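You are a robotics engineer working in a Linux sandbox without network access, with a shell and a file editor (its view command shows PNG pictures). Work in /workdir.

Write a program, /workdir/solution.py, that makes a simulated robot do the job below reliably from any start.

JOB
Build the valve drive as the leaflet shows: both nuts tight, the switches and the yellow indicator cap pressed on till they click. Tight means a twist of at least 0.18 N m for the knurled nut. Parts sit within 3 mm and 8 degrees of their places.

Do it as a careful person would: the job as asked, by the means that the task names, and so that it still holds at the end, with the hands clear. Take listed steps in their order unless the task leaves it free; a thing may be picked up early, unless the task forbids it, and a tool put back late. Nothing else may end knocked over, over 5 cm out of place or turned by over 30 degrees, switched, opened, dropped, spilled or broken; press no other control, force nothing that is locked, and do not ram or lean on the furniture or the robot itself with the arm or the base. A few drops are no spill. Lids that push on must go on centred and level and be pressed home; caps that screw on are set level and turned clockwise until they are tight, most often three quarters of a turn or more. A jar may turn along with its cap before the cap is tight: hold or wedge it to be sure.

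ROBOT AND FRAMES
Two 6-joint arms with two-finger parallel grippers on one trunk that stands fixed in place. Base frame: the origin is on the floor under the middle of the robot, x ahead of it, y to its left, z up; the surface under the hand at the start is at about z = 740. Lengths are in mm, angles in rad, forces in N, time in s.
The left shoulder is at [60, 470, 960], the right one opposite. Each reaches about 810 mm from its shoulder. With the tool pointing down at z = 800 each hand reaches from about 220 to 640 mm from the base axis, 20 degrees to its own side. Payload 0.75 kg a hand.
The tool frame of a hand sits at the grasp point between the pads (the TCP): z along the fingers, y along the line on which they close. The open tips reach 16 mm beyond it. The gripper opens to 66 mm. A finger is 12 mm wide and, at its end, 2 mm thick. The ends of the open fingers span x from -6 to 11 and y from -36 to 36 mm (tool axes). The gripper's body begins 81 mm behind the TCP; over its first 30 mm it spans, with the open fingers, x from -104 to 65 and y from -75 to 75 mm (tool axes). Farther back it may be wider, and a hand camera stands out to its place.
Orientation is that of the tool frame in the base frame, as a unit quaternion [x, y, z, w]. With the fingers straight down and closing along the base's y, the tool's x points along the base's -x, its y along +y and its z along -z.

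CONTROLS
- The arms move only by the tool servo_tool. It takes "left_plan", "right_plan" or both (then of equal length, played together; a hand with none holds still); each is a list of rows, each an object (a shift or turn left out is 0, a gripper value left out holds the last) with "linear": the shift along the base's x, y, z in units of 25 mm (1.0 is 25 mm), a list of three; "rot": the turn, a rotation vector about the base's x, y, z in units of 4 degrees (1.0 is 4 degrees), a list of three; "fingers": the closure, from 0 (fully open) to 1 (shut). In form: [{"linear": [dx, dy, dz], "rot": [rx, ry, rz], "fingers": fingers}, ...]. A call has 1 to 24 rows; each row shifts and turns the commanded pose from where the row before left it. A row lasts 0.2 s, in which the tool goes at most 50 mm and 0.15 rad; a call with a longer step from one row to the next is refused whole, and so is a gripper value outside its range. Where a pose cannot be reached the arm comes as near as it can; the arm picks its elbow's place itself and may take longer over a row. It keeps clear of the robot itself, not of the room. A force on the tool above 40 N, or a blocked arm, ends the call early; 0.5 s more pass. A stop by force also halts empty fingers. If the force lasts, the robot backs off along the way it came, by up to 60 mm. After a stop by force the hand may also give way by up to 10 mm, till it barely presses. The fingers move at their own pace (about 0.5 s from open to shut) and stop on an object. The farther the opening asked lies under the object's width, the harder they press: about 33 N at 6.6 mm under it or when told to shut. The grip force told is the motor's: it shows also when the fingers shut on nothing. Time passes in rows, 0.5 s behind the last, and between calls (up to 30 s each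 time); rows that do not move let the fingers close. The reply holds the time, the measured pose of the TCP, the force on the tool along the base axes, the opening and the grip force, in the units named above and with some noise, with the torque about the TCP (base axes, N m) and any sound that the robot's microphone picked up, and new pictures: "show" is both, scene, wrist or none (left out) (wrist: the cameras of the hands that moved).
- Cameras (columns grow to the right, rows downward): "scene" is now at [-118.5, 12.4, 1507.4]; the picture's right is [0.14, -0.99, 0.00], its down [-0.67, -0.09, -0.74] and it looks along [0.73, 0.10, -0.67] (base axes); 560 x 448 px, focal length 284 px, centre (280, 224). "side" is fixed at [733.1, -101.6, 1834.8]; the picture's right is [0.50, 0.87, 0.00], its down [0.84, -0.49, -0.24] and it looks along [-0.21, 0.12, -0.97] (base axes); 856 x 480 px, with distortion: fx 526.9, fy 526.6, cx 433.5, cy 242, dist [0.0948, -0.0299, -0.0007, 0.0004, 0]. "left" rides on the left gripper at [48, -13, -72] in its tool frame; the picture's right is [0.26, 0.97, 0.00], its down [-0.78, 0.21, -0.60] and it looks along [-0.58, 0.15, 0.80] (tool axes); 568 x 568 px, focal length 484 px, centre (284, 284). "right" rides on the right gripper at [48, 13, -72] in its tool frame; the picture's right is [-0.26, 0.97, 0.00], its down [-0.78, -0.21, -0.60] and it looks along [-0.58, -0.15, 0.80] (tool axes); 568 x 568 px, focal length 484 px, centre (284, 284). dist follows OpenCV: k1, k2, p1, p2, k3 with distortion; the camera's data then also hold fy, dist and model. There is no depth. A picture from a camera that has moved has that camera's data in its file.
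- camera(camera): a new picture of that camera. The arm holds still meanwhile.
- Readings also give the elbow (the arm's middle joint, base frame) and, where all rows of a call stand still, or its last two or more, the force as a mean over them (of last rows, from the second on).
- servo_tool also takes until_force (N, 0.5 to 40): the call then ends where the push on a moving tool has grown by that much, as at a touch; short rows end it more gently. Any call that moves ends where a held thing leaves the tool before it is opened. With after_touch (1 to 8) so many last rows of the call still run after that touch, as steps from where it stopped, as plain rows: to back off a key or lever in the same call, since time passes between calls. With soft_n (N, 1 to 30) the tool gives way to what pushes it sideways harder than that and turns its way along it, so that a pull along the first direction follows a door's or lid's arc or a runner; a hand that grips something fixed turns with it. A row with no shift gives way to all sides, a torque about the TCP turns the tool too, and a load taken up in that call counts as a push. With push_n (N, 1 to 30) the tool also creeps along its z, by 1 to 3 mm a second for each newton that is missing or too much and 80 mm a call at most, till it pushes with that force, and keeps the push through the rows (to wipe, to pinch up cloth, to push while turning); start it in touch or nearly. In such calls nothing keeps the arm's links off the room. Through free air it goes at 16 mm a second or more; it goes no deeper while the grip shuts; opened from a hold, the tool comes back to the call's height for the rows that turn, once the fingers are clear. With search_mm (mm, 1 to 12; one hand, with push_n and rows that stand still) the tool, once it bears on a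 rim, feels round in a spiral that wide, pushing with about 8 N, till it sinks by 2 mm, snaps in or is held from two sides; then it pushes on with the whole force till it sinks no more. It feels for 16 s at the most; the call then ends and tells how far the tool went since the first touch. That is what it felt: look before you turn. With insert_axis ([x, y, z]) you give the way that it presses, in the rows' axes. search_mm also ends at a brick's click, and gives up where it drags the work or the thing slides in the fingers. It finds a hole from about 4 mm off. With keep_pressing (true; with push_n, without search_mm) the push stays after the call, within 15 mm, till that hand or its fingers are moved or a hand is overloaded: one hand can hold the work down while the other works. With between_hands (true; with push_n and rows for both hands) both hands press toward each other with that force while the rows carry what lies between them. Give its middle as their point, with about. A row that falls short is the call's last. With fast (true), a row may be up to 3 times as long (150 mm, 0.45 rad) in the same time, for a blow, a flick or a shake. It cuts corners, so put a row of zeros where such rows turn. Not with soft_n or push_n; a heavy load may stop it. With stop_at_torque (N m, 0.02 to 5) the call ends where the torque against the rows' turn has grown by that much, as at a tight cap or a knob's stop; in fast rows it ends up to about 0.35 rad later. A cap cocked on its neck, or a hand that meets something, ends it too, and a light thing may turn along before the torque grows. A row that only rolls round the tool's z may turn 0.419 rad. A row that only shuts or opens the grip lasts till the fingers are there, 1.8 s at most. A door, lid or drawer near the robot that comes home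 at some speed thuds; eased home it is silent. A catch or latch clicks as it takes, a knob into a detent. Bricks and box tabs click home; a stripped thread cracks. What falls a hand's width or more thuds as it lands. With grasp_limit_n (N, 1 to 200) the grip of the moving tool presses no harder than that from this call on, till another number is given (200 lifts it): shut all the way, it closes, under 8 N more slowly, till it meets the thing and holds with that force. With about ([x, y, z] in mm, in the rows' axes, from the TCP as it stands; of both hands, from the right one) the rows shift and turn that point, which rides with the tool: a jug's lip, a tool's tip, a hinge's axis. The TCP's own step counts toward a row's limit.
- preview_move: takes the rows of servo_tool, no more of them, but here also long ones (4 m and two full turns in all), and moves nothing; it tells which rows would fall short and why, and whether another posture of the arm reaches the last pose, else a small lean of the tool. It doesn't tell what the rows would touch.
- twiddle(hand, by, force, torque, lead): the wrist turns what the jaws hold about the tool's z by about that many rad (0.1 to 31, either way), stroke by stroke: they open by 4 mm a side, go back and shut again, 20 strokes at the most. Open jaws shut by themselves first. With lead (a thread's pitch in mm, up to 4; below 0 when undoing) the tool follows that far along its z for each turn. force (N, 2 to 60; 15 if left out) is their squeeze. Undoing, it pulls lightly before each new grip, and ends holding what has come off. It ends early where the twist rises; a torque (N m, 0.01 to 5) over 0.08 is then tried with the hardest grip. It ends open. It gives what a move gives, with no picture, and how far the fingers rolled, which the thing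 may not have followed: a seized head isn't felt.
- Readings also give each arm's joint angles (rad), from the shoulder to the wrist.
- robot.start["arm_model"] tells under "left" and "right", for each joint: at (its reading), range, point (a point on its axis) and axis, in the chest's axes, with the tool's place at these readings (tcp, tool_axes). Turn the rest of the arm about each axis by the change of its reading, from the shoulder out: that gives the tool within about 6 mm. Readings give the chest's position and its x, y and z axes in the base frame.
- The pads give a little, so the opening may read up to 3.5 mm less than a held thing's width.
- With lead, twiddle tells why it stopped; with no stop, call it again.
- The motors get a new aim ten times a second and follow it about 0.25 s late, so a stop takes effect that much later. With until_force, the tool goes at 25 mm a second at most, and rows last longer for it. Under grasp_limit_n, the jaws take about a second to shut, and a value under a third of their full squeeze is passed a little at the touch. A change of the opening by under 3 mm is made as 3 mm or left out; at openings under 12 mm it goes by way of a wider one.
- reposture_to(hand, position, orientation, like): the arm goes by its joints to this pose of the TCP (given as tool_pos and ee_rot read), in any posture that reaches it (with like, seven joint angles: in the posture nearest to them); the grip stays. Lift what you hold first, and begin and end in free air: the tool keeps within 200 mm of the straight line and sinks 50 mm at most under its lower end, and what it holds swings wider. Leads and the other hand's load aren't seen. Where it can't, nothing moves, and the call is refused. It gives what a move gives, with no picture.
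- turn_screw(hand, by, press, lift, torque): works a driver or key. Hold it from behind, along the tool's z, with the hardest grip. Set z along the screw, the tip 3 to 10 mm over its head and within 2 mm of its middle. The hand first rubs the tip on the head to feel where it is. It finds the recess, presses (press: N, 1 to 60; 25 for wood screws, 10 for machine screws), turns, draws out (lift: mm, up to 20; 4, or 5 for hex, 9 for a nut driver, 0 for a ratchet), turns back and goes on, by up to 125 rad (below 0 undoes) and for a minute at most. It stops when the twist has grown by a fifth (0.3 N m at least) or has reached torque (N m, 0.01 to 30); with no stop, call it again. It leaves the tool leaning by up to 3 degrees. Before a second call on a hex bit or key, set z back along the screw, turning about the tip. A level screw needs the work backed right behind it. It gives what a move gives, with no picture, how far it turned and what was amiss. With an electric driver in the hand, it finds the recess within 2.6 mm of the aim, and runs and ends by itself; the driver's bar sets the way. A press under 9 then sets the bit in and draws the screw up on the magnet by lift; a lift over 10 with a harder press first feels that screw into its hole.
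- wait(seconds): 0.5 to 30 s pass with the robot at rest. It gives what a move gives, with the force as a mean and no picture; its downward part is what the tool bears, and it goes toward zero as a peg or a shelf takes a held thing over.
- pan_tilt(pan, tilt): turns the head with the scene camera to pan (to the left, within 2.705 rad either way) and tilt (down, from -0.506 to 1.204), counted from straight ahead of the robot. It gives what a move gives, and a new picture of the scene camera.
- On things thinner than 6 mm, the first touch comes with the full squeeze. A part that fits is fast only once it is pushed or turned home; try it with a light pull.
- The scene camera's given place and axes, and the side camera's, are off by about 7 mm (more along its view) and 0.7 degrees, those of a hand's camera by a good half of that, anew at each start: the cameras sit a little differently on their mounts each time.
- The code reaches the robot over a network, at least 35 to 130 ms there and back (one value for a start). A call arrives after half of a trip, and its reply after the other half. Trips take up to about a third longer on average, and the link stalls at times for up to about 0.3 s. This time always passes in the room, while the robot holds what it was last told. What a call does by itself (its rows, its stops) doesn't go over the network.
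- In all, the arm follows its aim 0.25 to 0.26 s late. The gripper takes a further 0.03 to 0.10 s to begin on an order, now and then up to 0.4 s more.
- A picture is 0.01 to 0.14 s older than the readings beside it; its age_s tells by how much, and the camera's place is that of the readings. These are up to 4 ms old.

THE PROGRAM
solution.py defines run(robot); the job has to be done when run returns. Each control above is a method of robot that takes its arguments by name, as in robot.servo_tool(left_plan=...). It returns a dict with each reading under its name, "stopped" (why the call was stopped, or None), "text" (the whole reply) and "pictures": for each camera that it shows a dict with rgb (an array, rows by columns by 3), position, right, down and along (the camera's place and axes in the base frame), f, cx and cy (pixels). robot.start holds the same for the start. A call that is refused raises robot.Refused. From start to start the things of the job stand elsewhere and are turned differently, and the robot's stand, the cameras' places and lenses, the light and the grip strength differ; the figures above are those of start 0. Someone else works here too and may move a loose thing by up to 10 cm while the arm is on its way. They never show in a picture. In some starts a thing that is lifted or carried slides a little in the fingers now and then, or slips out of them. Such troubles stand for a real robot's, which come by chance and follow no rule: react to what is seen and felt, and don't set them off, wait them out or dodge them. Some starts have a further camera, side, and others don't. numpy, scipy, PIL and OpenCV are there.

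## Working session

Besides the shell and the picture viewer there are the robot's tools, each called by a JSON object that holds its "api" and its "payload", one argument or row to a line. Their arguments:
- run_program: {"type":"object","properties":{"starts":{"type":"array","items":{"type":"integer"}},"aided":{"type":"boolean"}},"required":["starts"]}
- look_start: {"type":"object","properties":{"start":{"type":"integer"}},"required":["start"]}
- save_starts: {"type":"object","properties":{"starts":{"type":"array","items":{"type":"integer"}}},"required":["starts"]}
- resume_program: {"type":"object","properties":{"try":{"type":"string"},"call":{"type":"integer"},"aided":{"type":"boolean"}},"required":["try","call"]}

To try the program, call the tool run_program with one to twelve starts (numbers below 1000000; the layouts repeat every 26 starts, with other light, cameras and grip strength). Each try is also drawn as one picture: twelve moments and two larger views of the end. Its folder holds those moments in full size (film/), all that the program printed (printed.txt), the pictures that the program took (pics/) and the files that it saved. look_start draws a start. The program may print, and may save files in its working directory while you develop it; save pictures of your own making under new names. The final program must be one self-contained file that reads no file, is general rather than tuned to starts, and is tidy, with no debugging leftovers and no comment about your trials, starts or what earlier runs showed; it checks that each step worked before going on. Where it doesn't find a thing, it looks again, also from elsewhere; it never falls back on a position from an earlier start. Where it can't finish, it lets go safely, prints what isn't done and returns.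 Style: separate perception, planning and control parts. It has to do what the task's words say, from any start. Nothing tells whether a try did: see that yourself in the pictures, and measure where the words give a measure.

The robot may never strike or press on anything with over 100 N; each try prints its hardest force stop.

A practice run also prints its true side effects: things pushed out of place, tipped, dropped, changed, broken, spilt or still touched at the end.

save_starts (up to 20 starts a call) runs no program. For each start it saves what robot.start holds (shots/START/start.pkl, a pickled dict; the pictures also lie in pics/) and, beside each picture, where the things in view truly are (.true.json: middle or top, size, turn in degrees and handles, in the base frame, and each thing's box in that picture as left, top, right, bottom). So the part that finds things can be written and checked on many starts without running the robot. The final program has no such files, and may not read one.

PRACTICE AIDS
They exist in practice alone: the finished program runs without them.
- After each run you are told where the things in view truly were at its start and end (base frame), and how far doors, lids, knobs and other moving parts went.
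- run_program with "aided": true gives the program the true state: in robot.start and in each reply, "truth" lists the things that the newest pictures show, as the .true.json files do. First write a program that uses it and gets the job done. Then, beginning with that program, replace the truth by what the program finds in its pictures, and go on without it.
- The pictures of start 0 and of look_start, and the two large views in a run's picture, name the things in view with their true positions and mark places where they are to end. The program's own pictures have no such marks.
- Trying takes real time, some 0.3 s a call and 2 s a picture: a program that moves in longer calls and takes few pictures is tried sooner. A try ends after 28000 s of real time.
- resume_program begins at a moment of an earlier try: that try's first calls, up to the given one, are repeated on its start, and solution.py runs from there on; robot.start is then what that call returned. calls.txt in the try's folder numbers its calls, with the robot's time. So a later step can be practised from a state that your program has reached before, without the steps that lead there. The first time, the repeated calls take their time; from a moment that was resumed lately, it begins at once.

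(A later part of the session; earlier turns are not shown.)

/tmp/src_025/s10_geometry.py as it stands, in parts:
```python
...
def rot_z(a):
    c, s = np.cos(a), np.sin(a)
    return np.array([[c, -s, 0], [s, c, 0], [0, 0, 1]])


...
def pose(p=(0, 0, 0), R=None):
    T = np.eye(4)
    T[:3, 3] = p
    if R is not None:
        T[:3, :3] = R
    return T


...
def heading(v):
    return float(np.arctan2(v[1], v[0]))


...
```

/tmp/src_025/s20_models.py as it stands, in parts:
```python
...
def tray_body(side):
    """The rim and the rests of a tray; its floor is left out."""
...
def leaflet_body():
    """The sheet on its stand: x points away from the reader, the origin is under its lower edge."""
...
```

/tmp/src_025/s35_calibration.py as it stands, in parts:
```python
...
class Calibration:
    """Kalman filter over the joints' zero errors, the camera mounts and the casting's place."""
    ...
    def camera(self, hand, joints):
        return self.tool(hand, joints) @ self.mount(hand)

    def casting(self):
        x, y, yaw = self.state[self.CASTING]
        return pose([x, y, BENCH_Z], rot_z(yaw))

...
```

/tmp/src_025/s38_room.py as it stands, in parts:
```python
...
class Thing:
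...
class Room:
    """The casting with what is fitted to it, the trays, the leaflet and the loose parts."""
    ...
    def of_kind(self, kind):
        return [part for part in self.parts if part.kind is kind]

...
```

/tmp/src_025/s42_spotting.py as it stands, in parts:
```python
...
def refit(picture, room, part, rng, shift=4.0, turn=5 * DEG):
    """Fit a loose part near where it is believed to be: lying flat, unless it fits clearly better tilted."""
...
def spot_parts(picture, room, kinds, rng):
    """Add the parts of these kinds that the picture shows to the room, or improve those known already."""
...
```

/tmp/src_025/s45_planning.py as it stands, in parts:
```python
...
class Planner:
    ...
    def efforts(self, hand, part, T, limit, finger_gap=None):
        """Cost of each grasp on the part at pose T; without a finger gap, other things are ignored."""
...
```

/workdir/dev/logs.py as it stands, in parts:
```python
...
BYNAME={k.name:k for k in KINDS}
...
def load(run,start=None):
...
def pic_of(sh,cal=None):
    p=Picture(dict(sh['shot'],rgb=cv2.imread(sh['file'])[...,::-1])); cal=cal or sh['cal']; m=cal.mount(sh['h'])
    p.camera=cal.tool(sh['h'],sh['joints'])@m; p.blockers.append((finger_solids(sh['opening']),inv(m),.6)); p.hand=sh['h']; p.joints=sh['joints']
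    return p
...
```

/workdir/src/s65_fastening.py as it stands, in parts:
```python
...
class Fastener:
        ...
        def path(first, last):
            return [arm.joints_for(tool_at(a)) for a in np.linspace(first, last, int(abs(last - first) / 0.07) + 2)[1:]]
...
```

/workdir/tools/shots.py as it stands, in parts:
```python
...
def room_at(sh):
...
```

```bash
cd /workdir; cat dev/full.py dev/logs.py tools/shots.py tools/calls.py; sed -n 1,400p runs/025_start34/notes.txt | tail -50 | cut -c1-220
```

```text
"dev run of the whole builder with logs"
from rig import *
import resource
def attach(robot,B):
    robot.watch(B.arms); robot.B=B; robot.marks={}
    def log(*a):
        line='%d %.0fs '%(robot.n,robot.t)+' '.join('%.2f'%x if isinstance(x,float) else str(x) for x in a)
        robot.notes.append(line)
        with open('notes.txt','a') as f: f.write(line+'\n')
        if a[0] in('==','SETBACK'): robot.marks[robot.n]=state(B)
    for m in list(sys.modules.values()):
        if getattr(m,'__name__','')[:1]=='s' and m.__name__[1:3].isdigit(): m.log=log
    return log
def state(B):
    room=B.room
    return copy.deepcopy(dict(cal=room.calibration.__dict__,trays={k:t.pose for k,t in room.trays.items()},leaflet=room.leaflet.pose if room.leaflet else None,edge=room.edge,
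        parts=[(q.kind.name,q.pose,q.quality,q.fast) for q in room.parts],fitted=[STEPS.index(s) for s in room.fitted],greys=B.eyes.greys,
        lost={k.name:v for k,v in room.lost.items()},picked_at=B.handler.picked_at,
        arms={h:dict({k:v for k,v in a.__dict__.items() if k in('command','synced','bias','width','gripped','in_hand')},held=room.parts.index(a.held) if a.held in room.parts else None) for h,a in B.arms.items()}))
def put(B,S):
    room=B.room; room.calibration.__dict__.update(S['cal']); by={k.name:k for k in KINDS}; room.casting_found=True
    room.trays={k:Thing(tray_body(k),T,quality=.8) for k,T in S['trays'].items()}; room.leaflet=Thing(leaflet_body(),S['leaflet']); room.edge=S.get('edge',pose([min(T[0,3] for T in S['trays'].values())-215,0,740]))
    for n,T,q,fast in S['parts']: room.parts.append(Thing(by[n].body,T,by[n],q)); room.parts[-1].fast=fast
    for i in S['fitted']:
        p=Thing(STEPS[i].kind.body,pose(),STEPS[i].kind); room.parts.append(p); room.fit(STEPS[i],p)
    for h,a in B.arms.items():
        s=dict(S['arms'][h]); held=s.pop('held'); a.__dict__.update(s); a.held=None if held is None else room.parts[held]
    B.eyes.greys=S['greys']; room.lost={by[k]:v for k,v in S['lost'].items()}; B.handler.picked_at=S['picked_at']
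def go(robot,resume=None,last=len(STEPS),limit=1500):
    robot=Spy(robot); B=Builder(robot); log=attach(robot,B); why=''; t0=time.time()
    adv=B.advance
    def advance(step):
        if robot.t>limit: raise RuntimeError('time')
        last=[n.split('SETBACK')[1] for n in robot.notes[max(i for i,n in enumerate(robot.notes) if ' == ' in n):] if 'SETBACK' in n]
        if len(last)>4 or sum('not found' in n for n in last): raise RuntimeError('setbacks')
        return adv(step)
    B.advance=advance
    try:
        if resume:
            D=pickle.load(open('/workdir/runs/%s/log.pkl'%resume[0],'rb')); put(B,D['marks'][resume[1]]); robot.n=resume[1]
        else:
            B.eyes.survey(); log('survey',' '.join('%s:%.2f'%(p.kind.name[:8],p.quality) for p in B.room.parts))
        for step in STEPS[:last]:
            if step not in B.room.fitted: B.carry_out(step)
    except Setback as s: why=str(s)
    except Exception: why=traceback.format_exc(); log(why); why=why[-300:] if 'RuntimeError' not in why else why[-25:]
    robot.marks[robot.n]=state(B)
    try: B.withdraw()
    except Exception: why+=traceback.format_exc()[-200:]
    robot.save(marks=robot.marks,**{'final':state(B)})
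    print('fitted',len(B.room.fitted),'setbacks',sum('SETBACK' in n for n in robot.notes),'%.0fs'%robot.t,'cpu %.0f'%time.process_time(),'MB',resource.getrusage(resource.RUSAGE_SELF).ru_maxrss//1024,why)
import sys,glob,json; sys.path.insert(0,'/workdir/dev')
from rig import *
from viz import *
BYNAME={k.name:k for k in KINDS}
NAMES={'drive motor':MOTOR,'small gear':GEARS[0],'medium gear':GEARS[1],'large gear':GEARS[2],'output wheel':WHEEL,'top plate':TOP_PLATE,'spacer sleeve':SLEEVE,'knurled nut':NUT,'limit switch':SWITCH,'indicator cap':CAP,'switch cam':CAMS[0]}
def load(run,start=None):
    d=glob.glob('/workdir/runs/%03d_start%s'%(run,'*' if start is None else start))
    if start is None: return [load(run,int(x.split('start')[1])) for x in sorted(d) if os.path.exists(x+'/log.pkl')]
    d=d[0]; D=pickle.load(open(d+'/log.pkl','rb')); D['dir']=d; D['start']=start
    for h in HANDS:
        fs=sorted((f for f in glob.glob(d+'/pics/*_%s.png'%h) if not os.path.basename(f).startswith('000')),key=lambda f:int(os.path.basename(f).split('_')[0]))
        L=[sh for sh in D['shots'] if sh['h']==h]
        for sh,f in zip(L[::-1],fs[::-1]): sh['file']=f; sh['start']=start; sh['D']=D
    return D
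def pic_of(sh,cal=None):
    p=Picture(dict(sh['shot'],rgb=cv2.imread(sh['file'])[...,::-1])); cal=cal or sh['cal']; m=cal.mount(sh['h'])
    p.camera=cal.tool(sh['h'],sh['joints'])@m; p.blockers.append((finger_solids(sh['opening']),inv(m),.6)); p.hand=sh['h']; p.joints=sh['joints']
    return p
def reading(c,h): return pose(c['r'][h+'_tool_pos'],Rotation.from_quat(c['r'][h+'_ee_rot']).as_matrix())
"shots.py RUN START n1,n2,... [scale] [cols]: pictures at these calls with the believed things drawn"
import sys; sys.path.insert(0,'/workdir/dev')
from logs import *
def room_at(sh):
    room=Room(copy.deepcopy(sh['cal'])); room.casting_found=True
    room.trays={k:Thing(tray_body(k),T,quality=.8) for k,T in sh['trays'].items()}
    room.edge=pose([min([T[0,3] for T in sh['trays'].values()] or [400])-215,0,740])
    if sh['leaflet'] is not None: room.leaflet=Thing(leaflet_body(),sh['leaflet'])
    for n,T in sh['parts']: room.parts.append(Thing(BYNAME[n].body,T,BYNAME[n],.8))
    for i in sh['fitted']:
        p=Thing(STEPS[i].kind.body,pose(),STEPS[i].kind); room.parts.append(p); room.fit(STEPS[i],p)
    return room
if __name__=='__main__':
    D=load(int(sys.argv[1]),int(sys.argv[2])); ns=list(map(int,sys.argv[3].split(','))); sc=float(sys.argv[4]) if len(sys.argv)>4 else .8; ims=[]
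    for n in ns:
        sh=min(D['shots'],key=lambda s:abs(s['n']-n)); p=pic_of(sh); room=room_at(sh); b=inv(p.camera)
        items=[(t.body,b@t.pose,(0,0,255) if t.kind else (0,255,0)) for t in room.things() if t.kind or t.body is room.assembly] if len(sys.argv)<7 else []
        ims.append(overlay(p,items,sc,text='%d %s %s'%(sh['n'],sh['h'],sh['stack'][2] if len(sh['stack'])>2 else '')))
    sheet(ims,int(sys.argv[5]) if len(sys.argv)>5 else 3)
import sys; sys.path.insert(0,'/workdir/dev')
from logs import *
D=load(int(sys.argv[1]),int(sys.argv[2])); a,b=int(sys.argv[3]),int(sys.argv[4]); cal=Calibration(); prev={}
for c in D['calls']:
    for h in HANDS:
        if h+'_plan' in c['kw'] or c['kw'].get('hand')==h:
            q=inverse(h,reading(c,h)); cal.state=c['state']; T=cal.tool(h,q); lead=inverse(h,c['cmd'][h])-q-lag_of(q)[0]
            if a<=c['n']<=b:
                print(c['n'],h[0],'%-8s'%[s for s in c['stack'] if s not in('play','follow','move','<genexpr>','g')][0][:8],len(c['kw'].get(h+'_plan',[])),'tip',apply(T,TIP),'dq',np.round((q-prev.get(h,q))*1e3).astype(int),'lead',np.round(lead*1e3).astype(int),'F',np.round(c['r'][h+'_force']).astype(int),c['r'][h+'_gripper_width'],(c['r']['stopped'] or '')[:70],c['r'].get('heard',''))
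            prev[h]=q
    if c['name']=='camera' and a<=c['n']<=b: print(c['n'],'camera',c['stack'][3:5])
print(q.round(2))
169 227s aim 0 [ 0.4 -0.6 73.6  0.1 -0.1  0.1]
170 228s lower 64.00 [-0.4  0.4 67.7  0.2  0.4  0. ] [ 0.5 -1.1  4. ] 
171 230s helped [ 2.8 -0.4 56.4 -0.2 -0.6 -0.1] [ 5.  -4.   5.3]
172 232s lower -2.00 [-0.5  0.9 -1.5  0.   0.1  0. ] [ 1.2 -0.8  5.3] 
176 236s casting 0 True 0.89 50.10 [-0.4 -0.5  0.1 -0.1  0.1 -0.1]
176 236s seen 0.85 [-0.4  0.3 -2.5 -0.4 -2.4  0. ]
176 236s == sleeve
176 236s transfer left True lean 4.56 [645.1 476.6 765.9]
178 240s look [-2.  14.3  0.5 -0.3  0.2 -0. ] 0.86
180 242s look [-0.  -0.5 -0.2 -0.1 -0.   0. ] 0.86
184 247s closed 16.80 18 [ 0.1 -0.1 -1.  -0.1  0.1 -0.1]
186 249s in hand 0.52 [ 0.2  0.4 -0.7 -0.2  0.1  0. ] 16.80
188 252s in hand 0.67 [ 0.2  0.3 -0.7 -0.2  0.1  0. ] 16.80
188 252s casting 0 True 0.87 131.89 [-0.1 -0.2 -0.3 -0.  -0.  -0.1]
189 254s lower 77.00 [ 1.4  0.4 77.2  0.1 -0.1 -0. ] [-0.2 -0.2  2.9] 
190 254s in hand 0.51 [ 0.3  0.3 -0.7 -0.2  0.1  0. ] 16.80
190 254s casting 0 True 0.86 120.40 [-0.1 -0.1  0.   0.  -0.  -0. ]
192 256s aim 0 [ 0.5  0.5 75.3  0.1 -0.2  0. ]
193 258s lower 64.00 [-1.8  0.5 68.3 -0.1  0.1 -0. ] [ 3.  -1.8 13.2] 
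194 259s helped [-0.2 -0.9 60.4 -0.4 -0.7  0. ] [ 1.  -0.1  2.9]
195 260s lower 56.00 [-0.4 -0.4 55.4 -0.2 -0.1  0.2] [ 8.1 -7.6 -2.8] 
196 263s lower -2.00 [-0.4 -0.5 -1.1 -0.1  0.1  0.2] [0.8 0.3 3.8] 
200 266s casting 0 True 0.79 194.38 [-0.1  0.3 -0.3 -0.  -0.1  0.1]
200 266s seen 0.88 [-0.   0.2 -0.7 -0.2  0.3 -0. ]
200 266s == top plate
200 266s transfer right False lean 30.84 [ 640.7 -128.5  755.9]
204 277s look [ 0.  -2.2 -0.8  0.3 -0.2  0.3] 0.86
209 283s closed 51.40 52 [ 0.1  0.5 -0.3  0.4 -0.6  0.2]
211 285s in hand 0.74 [ 0.2 -0.4  0.3  0.2  0.  -0.1] 51.40
213 292s surprise [ -9.5  -3.8 -25.1   4.7  14.6   2. ] [ 7.3  2.6 10.4]
216 294s in hand 0.75 [ 0.1 -0.5  0.4  0.5 -0.  -0.3] 51.40
218 297s down 1.50 [ 1.7 -0.3 -0.6 -0.  -0.3  0. ]
219 298s down 4.00 [ 2.2  0.5 -0.6  0.6 -0.4  0.1]
223 301s SETBACK no hand can bring the top plate to its seat
227 313s SETBACK no hand can bring the top plate to its seat
229 318s SETBACK no hand can bring the top plate to its seat
231 323s SETBACK no hand can bring the top plate to its seat
233 328s SETBACK no hand can bring the top plate to its seat
233 328s Traceback (most recent call last):
  File "/workdir/dev/full.py", line 44, in go
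    if step not in B.room.fitted: B.carry_out(step)
                                  ~~~~~~~~~~~^^^^^^
  File "/workdir/src/s70_building.py", line 72, in carry_out
    if self.advance(step):
       ~~~~~~~~~~~~^^^^^^
  File "/workdir/dev/full.py", line 35, in advance
    if len(last)>4 or sum('not found' in n for n in last): raise RuntimeError('setbacks')
                                                           ^^^^^^^^^^^^^^^^^^^^^^^^^^^^^^
RuntimeError: setbacks
```

```bash
cd /workdir; cat src/s40_finding.py src/s42_spotting.py; cat dev/rig.py
```

```text
from s38_room import *  # LINK

# =====================================================================================
# Perception: finding the furniture of the job
# =====================================================================================


def trays_in_overview(picture):
    """Rough poses of the two blue trays in the scene camera's picture, by side."""
    grid = np.stack(np.meshgrid(np.arange(picture.width), np.arange(picture.height)), -1)
    points = picture.on_level(grid, BENCH_Z + 7)
    ahead = (np.abs(points[..., 0] - 540) < 330) & (np.abs(points[..., 1]) < 750)
    blueness = np.median(picture.colour[ahead & (np.abs(points[..., 0] - 560) < 120)], 0) - picture.colour
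    blue = (ahead & (blueness[..., 2] + 0.5 * blueness[..., 1] > 0.2)).astype(np.uint8)
    count, labels, stats, _ = cv2.connectedComponentsWithStats(cv2.morphologyEx(blue, cv2.MORPH_CLOSE, np.ones((3, 3))))
    trays = []
    for label in 1 + np.argsort(-stats[1:, cv2.CC_STAT_AREA])[:2]:
        centre, sides, angle = cv2.minAreaRect(points[labels == label][:, :2].astype(np.float32))
        if min(sides) > 120:
            whole = np.abs(np.sort(sides) - [210, 238]).max() < 28
            trays.append(pose([*centre, BENCH_Z], rot_z(whole * wrap(angle * DEG, np.pi / 2))))
    return dict(zip(HANDS, sorted(trays, key=lambda T: -T[1, 3]))) if len(trays) == 2 else {}


def align_overview(picture, casting):
    """Shift the scene camera so that its picture puts the casting where the hands have found it."""
    for seen in sweep(picture, casting_body(), casting[:3, 3], (54, 54), 3, [heading(casting[:3, 0])], 2, 1):
        picture.camera = shifted(picture.camera, casting[:3, 3] - seen[:3, 3])


def leaflet_in_overview(picture, casting):
    body, fits = leaflet_body(), []
    spread = picture.spread([8, 8, 4], np.array([1, 2, 2]) * DEG)
    for T in sweep(picture, body, casting[:3, 3] + [210, 0, 0], (140, 230), 7, np.arange(-30, 31, 2.5) * DEG, 2):
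        expected = inv(picture.camera) @ T
        fits.append(refine(picture, body, expected, expected, spread, (4, 3)))
    best = max(fits, key=lambda fit: fit.agreement, default=None)
    return picture.camera @ best.pose if best and best.agreement > 0.55 else None


def bench_edge_in_overview(picture, inside):
    """A frame on the bench's near edge, with x into the bench: the last step from dark to light before x = inside."""
    xs, ys, options = np.arange(170, inside, 3.0), np.arange(-400, 401, 8.0), []
    for yaw in np.arange(-8, 8.1, 0.5) * DEG:
        grid = np.stack(np.broadcast_arrays(xs[:, None] - np.tan(yaw) * ys, ys, BENCH_Z), -1)
        light = picture.sample(picture.colour, picture.project(apply(inv(picture.camera), grid)))[..., 0]
        steps = np.median(light[3:] - light[:-3], 1)
        last = np.flatnonzero(steps >= min(0.6 * steps.max(), steps.max()))[-1]
        options.append((-steps.max() if steps.max() > 0.15 else np.inf, pose([xs[last + 1], 0, BENCH_Z], rot_z(yaw))))
    return cheapest(options)


def casting_in(picture, body, centre, rng):
    """The best fit of the casting within 130 mm of a point."""
    spread, fits = picture.spread([7, 7, 9], 2.5 * DEG), []
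    for T in sweep(picture, body, centre, (130, 130), 6.5, np.arange(0, 180, 4) * DEG, 6):
        for turn in (0, np.pi):
            fits.append(locate(picture, body, inv(picture.camera) @ T @ pose(R=rot_z(turn)), spread, rng, 2))
    return max(fits, key=lambda fit: fit.agreement * min(fit.support, 250), default=Fit(None))
from s40_finding import *  # LINK

# =====================================================================================
# Perception: finding the loose parts by colour and outline
# =====================================================================================

# Hue and its tolerance (degrees), and the ranges of saturation and log brightness, against the bench's grey.
COLOURS = {"brass": (74, 5, (0.42, 0.74), (-1.2, 0.8)), "yellow": (81, 5, (0.64, 1.5), (-1.2, 0.8)),
           "orange": (54, 9, (0.36, 1.3), (-1.3, 0.8)), "red": (28, 10, (0.45, 1.4), (-1.5, 0.5)),
           "green": (174, 12, (0.27, 0.9), (-1.6, 0.5)), "teal": (209, 11, (0.14, 0.9), (-1.4, 0.4)),
           "beige": (73, 22, (0.07, 0.22), (-0.6, 0.8)), "white": (0, 400, (-1, 0.07), (-0.3, 0.9)),
           "black": (0, 400, (-1, 0.1), (-3.0, -0.55))}
FOUND, SURE = 0.58, 0.68             # agreements from which a fit counts, and needs no second look
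MAP_PITCH = 1.5          # mm per pixel of a rectified map
SWITCH_LIES = ([pose()] + [pose([0, 8, 5.7], rot_x(np.pi / 2)), pose([0, -8, 5.7], rot_x(-np.pi / 2))]
               + [pose(R=rot_z(turn)) @ pose([-8, 0, 13.75], rot_y(np.pi / 2)) for turn in (0, np.pi)])


def bench_grey(picture):
    colours = picture.colour[::4, ::4].reshape(-1, 3)
    colours = colours[(np.abs(colours[:, 1:]) < 0.14).all(1)]
    return np.median(colours[colours[:, 0] > np.percentile(colours[:, 0], 90) - 0.4], 0)


def likeness(colours, name):
    """How well colours, taken against the bench's grey, match a named one (0 to 1)."""
    hue, tolerance, saturations, brightnesses = COLOURS[name]

    def within(value, bounds, soft):
        return np.clip(np.minimum(value - bounds[0], bounds[1] - value) / soft + 0.5, 0, 1)
    off = wrap(np.arctan2(colours[..., 2], colours[..., 1]) / DEG - hue, 360)
    return (within(off, (-tolerance, tolerance), 4) * within(colours[..., 0], brightnesses, 0.2)
            * within(np.hypot(colours[..., 1], colours[..., 2]), saturations, 0.06)).astype(np.float32)


def colour_match(picture, kind, T):
    """How well the kind's coloured marks show at pose T (camera frame), going by the worst one in view."""
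    matches = []
    for name, points in kind.marks:
        points = points[~kind.body.hides(points, inv(T)[:3, 3], -0.4)]
        seen = apply(T, points)
        seen = seen[picture.shows(seen)]
        if len(seen) >= 3:
            colours = picture.sample(picture.colour, picture.project(seen)[None])[0] - picture.grey
            matches.append(float(likeness(colours, name).mean()))
    return min(matches, default=0.5)


def fit_part(picture, kind, expected, covariance, rng, keep=2):
    """A part's fit near its expected pose (camera frame); the agreement also reflects its colours."""
    fit = locate(picture, kind.body, expected, covariance, rng, keep)
    if kind in (MOTOR, *GEARS[1:], WHEEL):      # their teeth blur, but their colours are telling
        fit.agreement **= 0.5
    fit.agreement *= min(1.0, 0.25 + 1.25 * colour_match(picture, kind, fit.pose))
    if not kind.copies:
        fit.pose = fit.pose @ pose(R=rot_z(heading(fit.pose[:3, :3].T @ expected[:3, 0])))
    return fit


class LevelMap:
    """The picture laid out flat on a level plane of the room."""

    def __init__(self, picture, z):
        self.picture, self.z = picture, z
        corners = picture.on_level([(u, v) for u in (0, picture.width) for v in (0, picture.height)], z)[:, :2]
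        below = picture.camera[:2, 3]
        self.low, high = np.maximum(corners.min(0), below - 450), np.minimum(corners.max(0), below + 450)
        xs, ys = (np.arange(a, b, MAP_PITCH) for a, b in zip(self.low, high))
        grid = np.stack(np.broadcast_arrays(xs[None], ys[:, None], z), -1)
        self.pixels = picture.project(apply(inv(picture.camera), grid)).astype(np.float32)

    def of(self, image):
        return cv2.remap(image, self.pixels[..., 0], self.pixels[..., 1], cv2.INTER_LINEAR)

    def point(self, column_row):
        return np.r_[self.low + MAP_PITCH * np.asarray(column_row, float), self.z]

    @staticmethod
    def ring_mean(image, inner, outer):
        span = np.arange(-int(outer / MAP_PITCH) - 1, int(outer / MAP_PITCH) + 2) * MAP_PITCH
        radius = np.hypot(span, span[:, None])
        kernel = ((radius >= inner) & (radius <= outer)).astype(np.float32)
        return cv2.filter2D(image, -1, kernel / kernel.sum(), borderType=cv2.BORDER_CONSTANT)


def open_bench(picture, room):
    """Mask of the pixels that show neither the fingers, the casting, the leaflet nor the far room."""
    coarse = np.stack(np.meshgrid(np.arange(2, picture.width, 4), np.arange(2, picture.height, 4)), -1)
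    points = picture.on_level(coarse.reshape(-1, 2), BENCH_Z + 1)
    free = picture.shows(apply(inv(picture.camera), points), 0) & (np.abs(points[:, 0] - 530) < 330)
    for thing in room.things():
        if thing.kind is None and thing not in room.trays.values():
            back = inv(thing.pose)
            free[free] = ~thing.body.hides(apply(back, points[free]), apply(back, picture.camera[:3, 3]), 2)
    return cv2.resize(free.reshape(coarse.shape[:2]).astype(np.float32), (picture.width, picture.height))


def face_centres(picture, kind, alike, count):
    """Points of the room at which the kind's round face stands out most."""
    height, radius, bore = kind.face
    flat = LevelMap(picture, BENCH_Z + 3 + height)
    slope = np.sqrt((picture.slope_u ** 2 + picture.slope_v ** 2).sum(-1))
    edges, alike = flat.of(slope / (slope + 1.5 * EDGE_CONTRAST)), flat.of(alike)
    merit = flat.ring_mean(alike, bore, radius)
    if kind.colour == "white":
        merit *= 1.5 * (flat.ring_mean(edges, radius, radius + 2) - flat.ring_mean(edges, radius + 5, radius + 8)
                        + flat.ring_mean(edges, 2, 7) / 2)
    else:
        merit -= 0.7 * flat.ring_mean(alike, kind.radius + 2, kind.radius + 6)
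    if bore > 4:
        merit -= 0.25 * flat.ring_mean(alike, 0, bore - 2)
    for _ in range(count):
        _, best, _, at = cv2.minMaxLoc(merit)
        if best < 0.3:
            break
        cv2.circle(merit, at, int(1.1 * kind.radius / MAP_PITCH), 0, -1)
        yield flat.point(at)


def weights_round(picture, image, centre, radii):
    """Angles round a point of the room, and the image's mean along each over these radii."""
    angles = np.arange(72) * 5 * DEG
    points = centre + np.asarray(radii)[:, None, None] * np.c_[np.cos(angles), np.sin(angles), 0 * angles]
    return angles, picture.sample(image, picture.project(apply(inv(picture.camera), points))).mean(0)


def plate_guesses(picture, alike):
    flat = LevelMap(picture, BENCH_Z + 18)
    label = cv2.morphologyEx((flat.of(alike) > 0.4).astype(np.uint8), cv2.MORPH_CLOSE, np.ones((5, 5)))
    for outline in cv2.findContours(label, cv2.RETR_EXTERNAL, cv2.CHAIN_APPROX_NONE)[0]:
        centre, sides, angle = cv2.minAreaRect(outline)
        if 38 < max(sides) * MAP_PITCH < 75 and 3 < min(sides) * MAP_PITCH < 12:
            yaw = (angle + 90 * (sides[1] > sides[0])) * DEG
            yield [pose(flat.point(centre), rot_z(yaw + turn)) @ pose([-np.mean(LABEL_X), -np.mean(LABEL_Y), -PLATE])
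                   for turn in (0, np.pi)]


def guesses(picture, room, kind, alike):
    """For each likely place of a part of this kind, the poses in which it may be lying there."""
    if kind is TOP_PLATE:
        yield from plate_guesses(picture, alike)
        return
    for centre in face_centres(picture, kind, alike, 4):
        centre = picture.on_level(picture.project(apply(inv(picture.camera), centre)), room.floor(centre) + kind.face[0])
        lies, yaw = [pose()], 0.0
        if kind in CAMS:
            angles, weights = weights_round(picture, alike, centre, (12.5, 13.5, 14.5))
            yaw = np.angle(weights ** 2 @ np.exp(1j * angles)) + np.pi / 2
        elif kind is CAP:
            angles, weights = weights_round(picture, alike, centre, (4, 6, 8))
            yaw = np.angle((1 - weights) @ np.exp(2j * angles)) / 2
        elif kind is SWITCH:
            angles, weights = weights_round(picture, alike, centre, (9, 11, 13, 15))
            lies, yaw = SWITCH_LIES, np.angle(weights @ np.exp(2j * angles)) / 2
        yield [pose(centre - kind.face[0] * Z, rot_z(yaw)) @ lie for lie in lies]


def may_be_propped(room, part):
    rim = apply(part.pose, part.corners)
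    props = [thing for thing in room.things() if thing.kind in (None, TOP_PLATE) and thing is not part]
    return any(thing.body.distance(apply(inv(thing.pose), rim)).min() < 2 for thing in props)


def levelled(part):
    """The part's pose, turned about its middle so that the face which is lowest lies flat."""
    axes = part.pose[:3, :3].T
    up = axes[np.argmax(np.abs(axes[:, 2]))]
    return turned(part.pose, shortest_turn(up * np.sign(up[2]), Z), part.middle)


def refit(picture, room, part, rng, shift=4.0, turn=5 * DEG):
    """Fit a loose part near where it is believed to be: lying flat, unless it fits clearly better tilted."""
    kind = part.kind
    yaw = turn if kind.copies else max(kind.yaw_period / 2.5, 0.01)

    def near(T, height, tilt):
        expected = inv(picture.camera) @ T
        spread = picture.spread([shift, shift, height], [tilt, tilt, yaw])
        return fit_part(picture, kind, expected, carried(spread, -expected[:3, 2] * kind.height / 2), rng)
    if kind is TOP_PLATE:
        return near(part.pose, 1 + shift, 0.7 * shift * DEG)
    flat = levelled(part)
    hover = apply(flat, part.corners)[:, 2].min() - room.floor(part.middle)
    if abs(hover) < 4.5:
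        sight = part.middle - picture.camera[:3, 3]
        fit = near(shifted(flat, -hover * sight / min(sight[2], -0.4 * norm(sight))), 0.6, 1.0 * DEG)
    if abs(hover) >= 4.5 or fit.agreement < 0.8:
        free = near(flat, 2.5, 1.0 * DEG)
        fit = free if abs(hover) >= 4.5 or free.agreement > fit.agreement + 0.05 else fit
    if norm(gap(levelled(part), part.pose)[3:]) > 3 * DEG or may_be_propped(room, part):
        tilted = near(part.pose, 4, 12 * DEG)
        fit = tilted if tilted.agreement > fit.agreement + 0.04 else fit
    return fit


def spot_parts(picture, room, kinds, rng):
    """Add the parts of these kinds that the picture shows to the room, or improve those known already."""
    free, colours = open_bench(picture, room), picture.colour - picture.grey
    for kind in kinds:
        for poses in guesses(picture, room, kind, likeness(colours, kind.colour) * free):
            shift, turn = (7, 3 * DEG) if kind is TOP_PLATE else (2.5, 12 * DEG)
            trials = [Thing(kind.body, T, kind) for T in poses]
            fit = max((refit(picture, room, trial, rng, shift, turn) for trial in trials), key=lambda fit: fit.agreement)
            whole = picture.shows(apply(fit.pose, trials[0].corners)).mean()
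            if fit.agreement > FOUND and whole > 0.6:
                room.note(Thing(kind.body, picture.camera @ fit.pose, kind, fit.agreement * (0.5 + whole / 2)))
import sys,pickle,time,glob,os,importlib,traceback; sys.path.insert(0,'/workdir/src'); sys.path.insert(0,'/workdir/dev')
_last=sorted(os.path.basename(f)[:-3] for f in glob.glob('/workdir/src/s*.py'))[-1]
exec('from %s import *'%_last)
np.set_printoptions(precision=1,suppress=True,linewidth=200)
class Spy:
    "robot wrapper: keeps the newest truth, and a log of calls"
    def __init__(s,robot):
        s.r=robot; s.start=robot.start; s.Refused=robot.Refused; s.truth={}; s.last=None; s.n=0; s.t=0; s.now=None; s.note(robot.start)
        s.calls=[]; s.shots=[]; s.notes=[]; s.tag=''; s.arms={}
    def note(s,r):
        s.t=r.get('time_s',s.t)
        if r.get('truth'):
            s.now=r['truth']
            for t in r['truth']:
                k=t['name']; L=s.truth.setdefault(k,[])
                two=k in('spacer sleeve','switch cam','knurled nut','limit switch')
                d=[np.linalg.norm(np.subtract(t['centre'],o['centre'])) for o in L]
                if d and (not two or min(d)<5 or len(L)==2): L[int(np.argmin(d))]=t
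                else: L.append(t)
    def __getattr__(s,k):
        f=getattr(s.r,k)
        def g(**kw):
            r=f(**kw); s.n+=1; s.note(r); s.last=r
            fr=sys._getframe(1); st=[]
            while fr and len(st)<9: st.append(fr.f_code.co_name); fr=fr.f_back
            s.calls.append(dict(n=s.n,name=k,stack=st,tag=s.tag,kw=kw,r={a:b for a,b in r.items() if a not in('pictures',)},
                cmd={h:a.command.copy() for h,a in s.arms.items()},sag={h:a.bias.copy() for h,a in s.arms.items()},
                state=next(iter(s.arms.values())).calibration.state.copy() if s.arms else None))
            return r
        return g
    def watch(s,arms):
        s.arms=arms
        for a in arms.values():
            def pic(a=a,f=a.picture):
                p=f(); sh={k:v for k,v in s.last['pictures'][a.hand].items() if k!='rgb'}
                fr=sys._getframe(1); st=[]
                while fr and len(st)<7: st.append(fr.f_code.co_name); fr=fr.f_back
                room=a.room
                s.shots.append(dict(h=a.hand,tag=s.tag,stack=st,n=s.n,shot=sh,joints=a.joints,opening=a.opening,truth=s.last.get('truth'),cal=copy.deepcopy(a.calibration),
                    held=a.held.kind.name if a.held else None,in_hand=a.in_hand,parts=[(q.kind.name,q.pose) for q in room.parts],fitted=[STEPS.index(f) for f in room.fitted],
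                    trays={k:t.pose for k,t in room.trays.items()},leaflet=room.leaflet.pose if room.leaflet else None))
                return p
            a.picture=pic
    def save(s,**more):
        pickle.dump(dict(calls=s.calls,shots=s.shots,truth=s.truth,notes=s.notes,**more),open('log.pkl','wb'))
def tpose(t): return pose(t['centre'][:2]+[t['foot_top_z'][0]],rot_z(t['yaw']*DEG))
```

```bash
cd /workdir; python3 tools/shots.py 25 34 204,216,223,227,229,231 0.8 3; for s in 30 31 40 51; do echo "--- $s"; grep -n -A22 "== top plate" runs/025_start$s/notes.txt | cut -c1-150; done
```

```text
--- 30
136:196 265s == top plate
137-196 265s transfer right False lean 16.87 [ 656.3 -408.   757.7]
138-200 276s look [ 0.6 -2.5  0.3 -0.5 -1.1 -0.2] 0.84
139-203 281s closed 51.30 52 [ 0.8 -1.3 -0.3  0.1 -0.2 -0.3]
140-205 282s in hand 0.63 [-0.2 -0.1 -0.1 -0.9 -0.  -0.4] 51.30
141-208 291s in hand 0.69 [-0.8 -0.3  0.4 -0.4 -0.2 -0.3] 51.30
142-210 294s down 1.50 [-1.1 -0.7 -0.3 -0.1  0.2 -0. ]
143-211 294s down 4.00 [ 0.2  0.4 -0.7  0.1  0.   0.2]
144-215 298s SETBACK no hand can bring the top plate to its seat
145-217 304s transfer right True lean 32.29 [ 402.9 -147.1  745.7]
146-219 311s look [ 1.4 -1.3 -1.  -0.4 -0.   0.3] 0.86
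147-224 317s closed 51.30 52 [ 1.7  0.9  1.1  0.2 -0.4  0.1]
148-226 318s in hand 0.76 [-0.3 -0.3 -0.2  0.3  0.3 -0.4] 51.30
149-228 323s in hand 0.69 [ 0.1 -0.2 -0.8 -0.1  0.4 -0.1] 51.30
150-228 323s casting 0 False 0.99 15.84 [-0.1 -0.5 -0.3 -0.1  0.   0. ]
151-229 325s lower 40.50 [-1.8  0.5 39.5  0.2  0.3 -0.1] [2.2 2.4 2.1] 
152-230 325s in hand 0.69 [ 0.1 -0.2 -0.8 -0.2  0.4  0.1] 51.30
153-230 325s casting 0 False 0.99 18.83 [-0.  -0.7 -0.3 -0.1  0.   0. ]
154-232 328s aim 0 [-1.2 -0.5 38.1 -0.3  0.4 -0.2]
155-233 329s lower 27.50 [-1.  -1.  25.9 -0.2  0.2 -0.3] [1.5 3.1 1.4] 
156-234 331s lower 12.00 [-1.7 -1.2 11.3 -0.1  0.1 -0.2] [2.  3.2 1.5] 
157-235 332s lower -2.00 [-0.5 -0.3 -0.1 -0.3 -0.1 -0. ] [-9.1 -9.9  4.1] 
158-239 336s casting 0 True 0.93 42.90 [-0.3 -0.4 -0.1 -0.   0.   0.1]
--- 31
119:183 260s == top plate
120-183 260s transfer right False lean 33.69 [ 612.2 -193.2  760.2]
121-187 272s look [ 0.   1.3 -0.4  0.3  1.4  0.4] 0.80
122-191 278s closed 51.30 52 [-0.4 -0.7 -0.1  0.2  0.5  0.1]
123-193 280s in hand 0.72 [-0.  -0.3  0.3  0.5 -0.2 -0.2] 51.30
124-195 285s in hand 0.69 [ 0.1 -0.3  0.2  0.4 -0.2 -0. ] 51.30
125-197 288s down 1.50 [ 0.4  0.3  0.1  0.1  0.1 -0.3]
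126-201 292s SETBACK no hand can bring the top plate to its seat
127-205 305s transfer left True lean 15.99 [356.9 152.  746.4]
128-207 313s look [-0.9 -1.2 -0.9 -0.5 -0.8 -0.2] 0.85
129-210 317s closed 51.30 52 [ 0.1 -0.1 -0.1 -0.1 -0.2  0.1]
130-212 319s in hand 0.70 [-0.4 -0.  -0.1 -0.6  0.1  0.1] 51.30
131-214 323s in hand 0.67 [-0.3  0.  -0.4 -0.1  0.2  0.1] 51.30
132-214 323s casting 0 False 0.97 13.57 [-0.1 -0.7  0.2 -0.1 -0.   0.1]
133-215 325s lower 40.50 [-1.9  1.  37.1  0.3  0.6 -0.1] [-1.3  2.3  1.2] 
134-216 325s in hand 0.68 [-0.3  0.  -0.4 -0.3  0.2  0.1] 51.30
135-216 325s casting 0 False 0.94 12.24 [-0.1 -0.5  0.1 -0.1  0.   0.1]
136-218 328s aim 0 [-0.3  1.1 37.3  0.3  0.4  0.1]
137-219 330s lower 27.50 [-1.3  0.6 25.   0.3  0.2  0. ] [-0.9  2.6  1.6] 
138-220 331s lower 12.00 [-0.3  0.3 11.2  0.1 -0.3 -0. ] [ 3.5 -3.4  3.2] 
139-221 332s lower -2.00 [ 0.7 -0.4 -0.   0.  -0.4 -0.2] [-1.2  0.   6.9] 
140-225 336s casting 0 True 0.93 68.69 [-0.7 -0.6  0.7 -0.1  0.   0. ]
141-225 336s seen 0.73 [ 0.5  0.2 -0.6 -0.2 -0.1 -0.3]
--- 40
122:184 249s == top plate
123-184 249s transfer right False lean 45.20 [ 660.8 -178.5  759.2]
124-188 263s look [ 0.4 -0.2 -0.8  0.1  0.6  0.1] 0.87
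125-192 268s closed 51.30 52 [ 0.5 -0.8 -0.4 -0.  -0.4 -0.1]
126-194 270s in hand 0.81 [-0.5  0.1  0.8 -0.2 -0.1 -0.5] 51.30
127-196 274s in hand 0.82 [-0.4  0.1  0.6 -0.1 -0.1 -0.5] 51.30
128-198 277s down 1.50 [ 0.5  0.1 -0.4 -0.1 -0.3 -0. ]
129-199 278s down 4.00 [ 1.4  1.2 -0.7  0.2 -0.2  0.1]
130-203 282s SETBACK no hand can bring the top plate to its seat
131-205 289s transfer left True lean 20.00 [396.3  -5.3 746.5]
132-209 301s look [ 1.2 -0.1 -3.2 -0.1 -0.6 -0.1] 0.90
133-214 307s closed 51.40 52 [ 1.1 -1.2  1.  -0.4 -0.7 -0.6]
134-216 309s in hand 0.68 [ 0.4  0.1 -1.8  0.5  0.1 -0.8] 51.40
135-218 313s in hand 0.67 [ 0.1  0.  -1.4  0.   0.1 -0.8] 51.40
136-218 313s casting 0 False 0.98 14.72 [-0.1 -0.7  0.1 -0.1 -0.   0. ]
137-219 315s lower 40.50 [-0.1 -0.2 38.7  0.1 -0.   0.2] [ 16.4 -13.5  -1.5] 
138-220 315s in hand 0.69 [ 0.1  0.  -1.4  0.   0.1 -0.7] 51.40
139-220 315s casting 0 False 0.98 13.79 [-0.  -0.2  0.  -0.  -0.   0. ]
140-220 315s aim 0 [ 0.2 -0.1 38.9  0.1  0.  -0. ]
141-221 318s lower 27.50 [-0.8  1.8 25.8  0.3  0.3  0.1] [-4.6  2.5  1.1] 
142-222 320s lower 12.00 [-0.2  1.  13.1  0.  -0.1  0.1] [ 1.3 -1.2  2.8] 
143-223 321s lower -2.00 [-0.  -0.5 -0.4 -0.3 -0.1  0.1] [ 2.9 -1.2  3. ] 
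144-227 325s casting 0 True 0.79 63.35 [ 0.1  0.1 -0.3  0.   0.   0.1]
--- 51
119:171 242s == top plate
120-176 258s drag right 32.00 [-36.  -17.5  -0. ]
121-186 275s drag right 32.00 [-36.4 -16.5  -0. ]
122-196 293s drag right 32.00 [-34.1 -20.9  -0. ]
123-204 307s drag right 26.00 [-26.6  -8.7  -0. ]
124-212 320s drag right 20.00 [-15.6  -3.7  -0. ]
125-217 327s SETBACK no hand can bring the top plate to its seat
126-219 332s SETBACK no hand can bring the top plate to its seat
127-221 336s SETBACK no hand can bring the top plate to its seat
128-223 341s SETBACK no hand can bring the top plate to its seat
129-225 346s SETBACK no hand can bring the top plate to its seat
130-225 346s Traceback (most recent call last):
131-  File "/workdir/dev/full.py", line 44, in go
132-    if step not in B.room.fitted: B.carry_out(step)
133-                                  ~~~~~~~~~~~^^^^^^
134-  File "/workdir/src/s70_building.py", line 72, in carry_out
135-    if self.advance(step):
136-       ~~~~~~~~~~~~^^^^^^
137-  File "/workdir/dev/full.py", line 35, in advance
138-    if len(last)>4 or sum('not found' in n for n in last): raise RuntimeError('setbacks')
139-                                                           ^^^^^^^^^^^^^^^^^^^^^^^^^^^^^^
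140-RuntimeError: setbacks
141-
```

View /tmp/m.png

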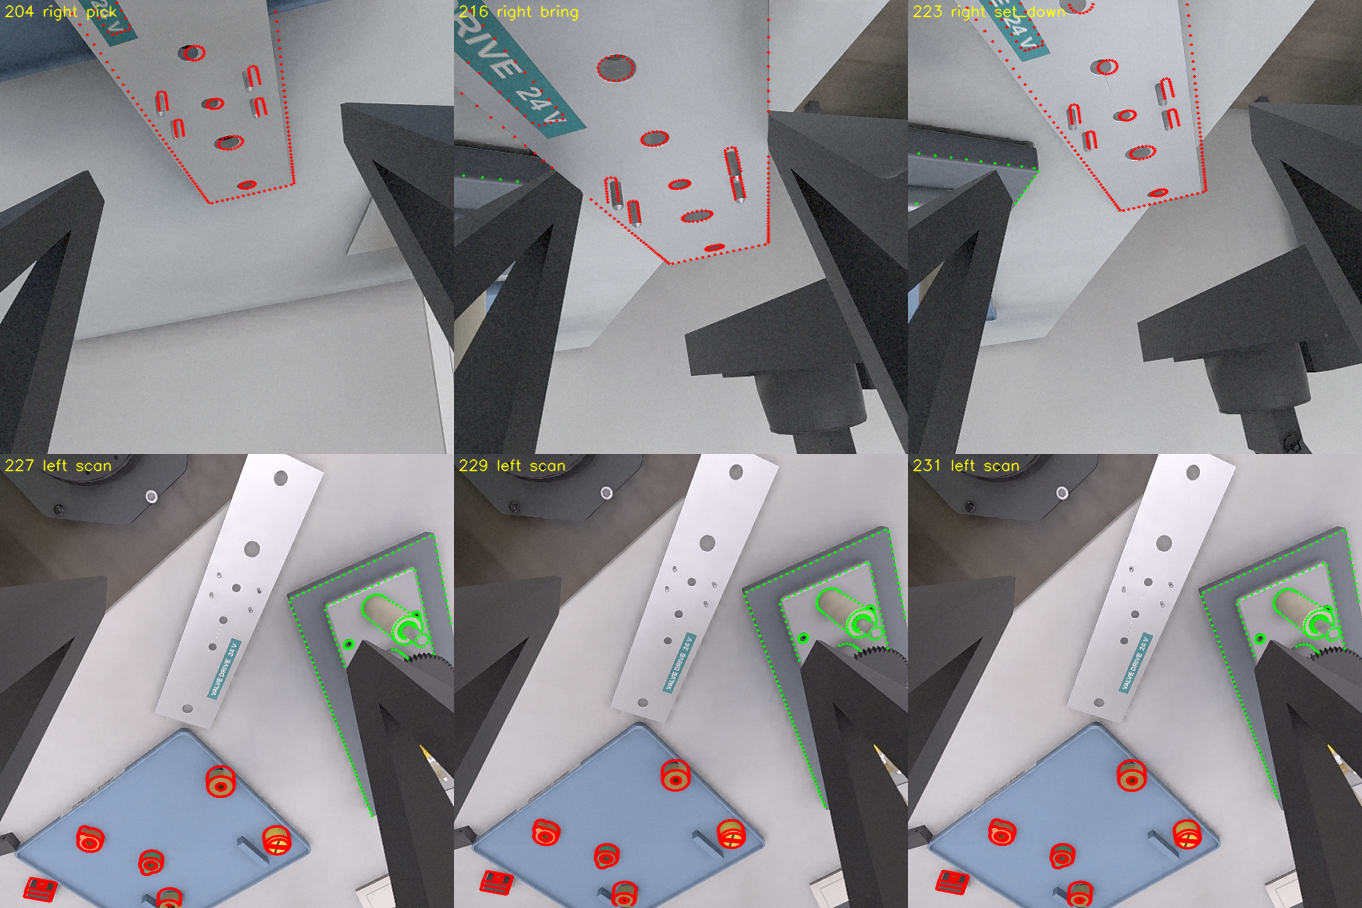

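```bash
cd /workdir; cat > tools/st.py <<'EOF'
"helpers: a room and planner from a mark of a run"
import sys; sys.path.insert(0,'/workdir/dev')
from logs import *
def room_of(S):
    room=Room(Calibration()); room.calibration.__dict__.update(copy.deepcopy(S['cal'])); room.casting_found=True
    room.trays={k:Thing(tray_body(k),T,quality=.8) for k,T in S['trays'].items()}; room.leaflet=Thing(leaflet_body(),S['leaflet']); room.edge=S['edge']
    for n,T,q,fast in S['parts']: room.parts.append(Thing(BYNAME[n].body,T,BYNAME[n],q))
    for i in S['fitted']:
        p=Thing(STEPS[i].kind.body,pose(),STEPS[i].kind); room.parts.append(p); room.fit(STEPS[i],p)
    return room
def shot(D,n): return min(D['shots'],key=lambda s:abs(s['n']-n))
EOF
cat > /tmp/t1.py <<'EOF'
import sys; sys.path.insert(0,'/workdir/tools')
from st import *
from shots import room_at
for s,n in ((34,223),(34,227),(30,215),(31,201),(40,203),(51,217),(51,219)):
    D=load(25,s); sh=shot(D,n); room=room_at(sh); room.edge=D['final']['edge']; p=pic_of(sh); p.grey=np.median(D['final']['greys'][sh['h']],0)
    rng=np.random.default_rng(0)
    if room.of_kind(TOP_PLATE):
        part=room.of_kind(TOP_PLATE)[0]; b=part.pose.copy(); f=refit(p,room,part,rng); part.pose=p.camera@f.pose
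    else:
        spot_parts(p,room,[TOP_PLATE],rng); part=room.of_kind(TOP_PLATE)[0]
    tr=[t for t in sh['truth'] if t['name']=='top plate']
    print(s,n,'pose',part.pose[:3,3],'tilt',part.pose[2,:2]*57,'truth',[(t['centre'],t['foot_top_z'],t['yaw']) for t in tr])
    P=Planner(room)
    for h in HANDS:
        for T in (part.pose, pose([*part.pose[:2,3],max(740,part.pose[2,3])],rot_z(heading(part.pose[:3,0])))):
            e=P.efforts(h,part,T,1.0); e2=P.efforts(h,part,T,1.0,PICK_GAP); print('  ',h,np.isfinite(e).sum(),np.isfinite(e2).sum(),e2.min())
EOF
python3 /tmp/t1.py
```

```text
34 223 pose [362.2  66.1 738.7] tilt [0.5 0.1] truth [([352.0, 67.0, 746.0], [740.0, 753.0], 119.0)]
   left 0 0 inf
   left 64 58 0.0
   right 0 0 inf
   right 75 69 0.0
34 227 pose [361.6  63.5 738.9] tilt [0.  1.2] truth [([352.0, 67.0, 746.0], [740.0, 753.0], 119.0)]
   left 0 0 inf
   left 65 65 0.0
   right 0 0 inf
   right 80 80 0.0
30 215 pose [ 404.  -147.3  739.2] tilt [0.1 0.6] truth [([399.0, -153.0, 746.0], [740.0, 753.0], 104.0)]
   left 0 0 inf
   left 16 0 inf
   right 0 0 inf
   right 209 191 0.0
31 201 pose [357.1 152.5 738.8] tilt [0.1 0.1] truth [([360.0, 148.0, 746.0], [740.0, 753.0], 59.0)]
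   left 0 0 inf
   left 210 210 0.0
   right 0 0 inf
   right 18 18 0.0
40 203 pose [397.6  -4.9 738.9] tilt [-0.  -0.4] truth [([394.0, 0.0, 746.0], [740.0, 753.0], -74.0)]
   left 0 0 inf
   left 110 110 0.0
   right 0 0 inf
   right 127 127 0.0
51 217 pose [ 601.9 -185.7  744.7] tilt [-0.4 -8.3] truth [([602.0, -186.0, 756.0], [740.0, 772.0], -80.0)]
   left 0 0 inf
   left 0 0 inf
   right 0 0 inf
   right 42 22 0.6832319630167079
51 219 pose [ 598.7 -184.6  750.2] tilt [-2.6 -9.3] truth [([602.0, -186.0, 756.0], [740.0, 772.0], -80.0)]
   left 0 0 inf
   left 0 0 inf
   right 0 0 inf
   right 108 73 0.46823554372005827
```

```bash
cd /workdir; python3 tools/shots.py 25 51 174,182,192,202,210,217 0.8 3; python3 - <<'EOF'
import sys; sys.path.insert(0,'/workdir/tools')
from st import *
D=load(25,51)
for sh in D['shots']:
    if sh['n']>170:
        print(sh['n'],[(t['centre'],t['foot_top_z'],t['yaw']) for t in sh['truth'] if t['name']=='top plate' or 'tray' in t['name']],[(T[:3,3],T[2,:2]*57) for n,T in sh['parts'] if n=='top plate'])
print(D['final']['cal']['state'][-6:], room_of(D['final']).calibration.casting())
EOF
```

```text
171 [([634.0, -169.0, 756.0], [740.0, 772.0], -59.0)] [(array([ 631.6, -166.7,  750.4]), array([-3.4, -5.6]))]
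175 [([634.0, -169.0, 756.0], [740.0, 772.0], -59.0)] [(array([ 631.6, -166.7,  750.4]), array([-3.4, -5.6]))]
181 [([631.0, -170.0, 756.0], [740.0, 772.0], -62.0)] [(array([ 603.9, -180.5,  753.2]), array([ 2. , -7.6]))]
183 [([631.0, -170.0, 756.0], [740.0, 772.0], -62.0)] []
185 [([631.0, -170.0, 756.0], [740.0, 772.0], -62.0)] [(array([ 628.7, -167.8,  750.2]), array([-3.2, -6.6]))]
191 [([630.0, -170.0, 756.0], [740.0, 772.0], -61.0)] [(array([ 599.6, -180.9,  754.3]), array([ 0.9, -8.4]))]
193 [([630.0, -170.0, 756.0], [740.0, 772.0], -61.0)] []
195 [([630.0, -170.0, 756.0], [740.0, 772.0], -61.0)] [(array([ 627.1, -168.5,  749.9]), array([-3.4, -6.3]))]
201 [([625.0, -175.0, 756.0], [740.0, 772.0], -71.0)] [(array([ 598.3, -183.8,  755.4]), array([-4.4, -9.2]))]
203 [([625.0, -175.0, 756.0], [740.0, 772.0], -71.0)] [(array([ 622.4, -173.1,  749.9]), array([-2.4, -8. ]))]
209 [([609.0, -182.0, 756.0], [740.0, 772.0], -76.0)] [(array([ 609.3, -177.6,  748.4]), array([-0.8, -8. ]))]
211 [([609.0, -182.0, 756.0], [740.0, 772.0], -76.0)] [(array([ 607.6, -180.8,  748.2]), array([-1.6, -8.7]))]
217 [([602.0, -186.0, 756.0], [740.0, 772.0], -80.0)] [(array([ 603.3, -181.7,  749.4]), array([-1.1, -9. ]))]
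219 [([602.0, -186.0, 756.0], [740.0, 772.0], -80.0)] []
221 [([602.0, -186.0, 756.0], [740.0, 772.0], -80.0)] []
223 [([602.0, -186.0, 756.0], [740.0, 772.0], -80.0)] []
225 [([602.0, -186.0, 756.0], [740.0, 772.0], -80.0)] []
[ -0.    0.   -0.  492.7 189.2  -1.6] [[ -0.    1.    0.  492.7]
 [ -1.   -0.    0.  189.2]
 [  0.    0.    1.  740. ]
 [  0.    0.    0.    1. ]]
```

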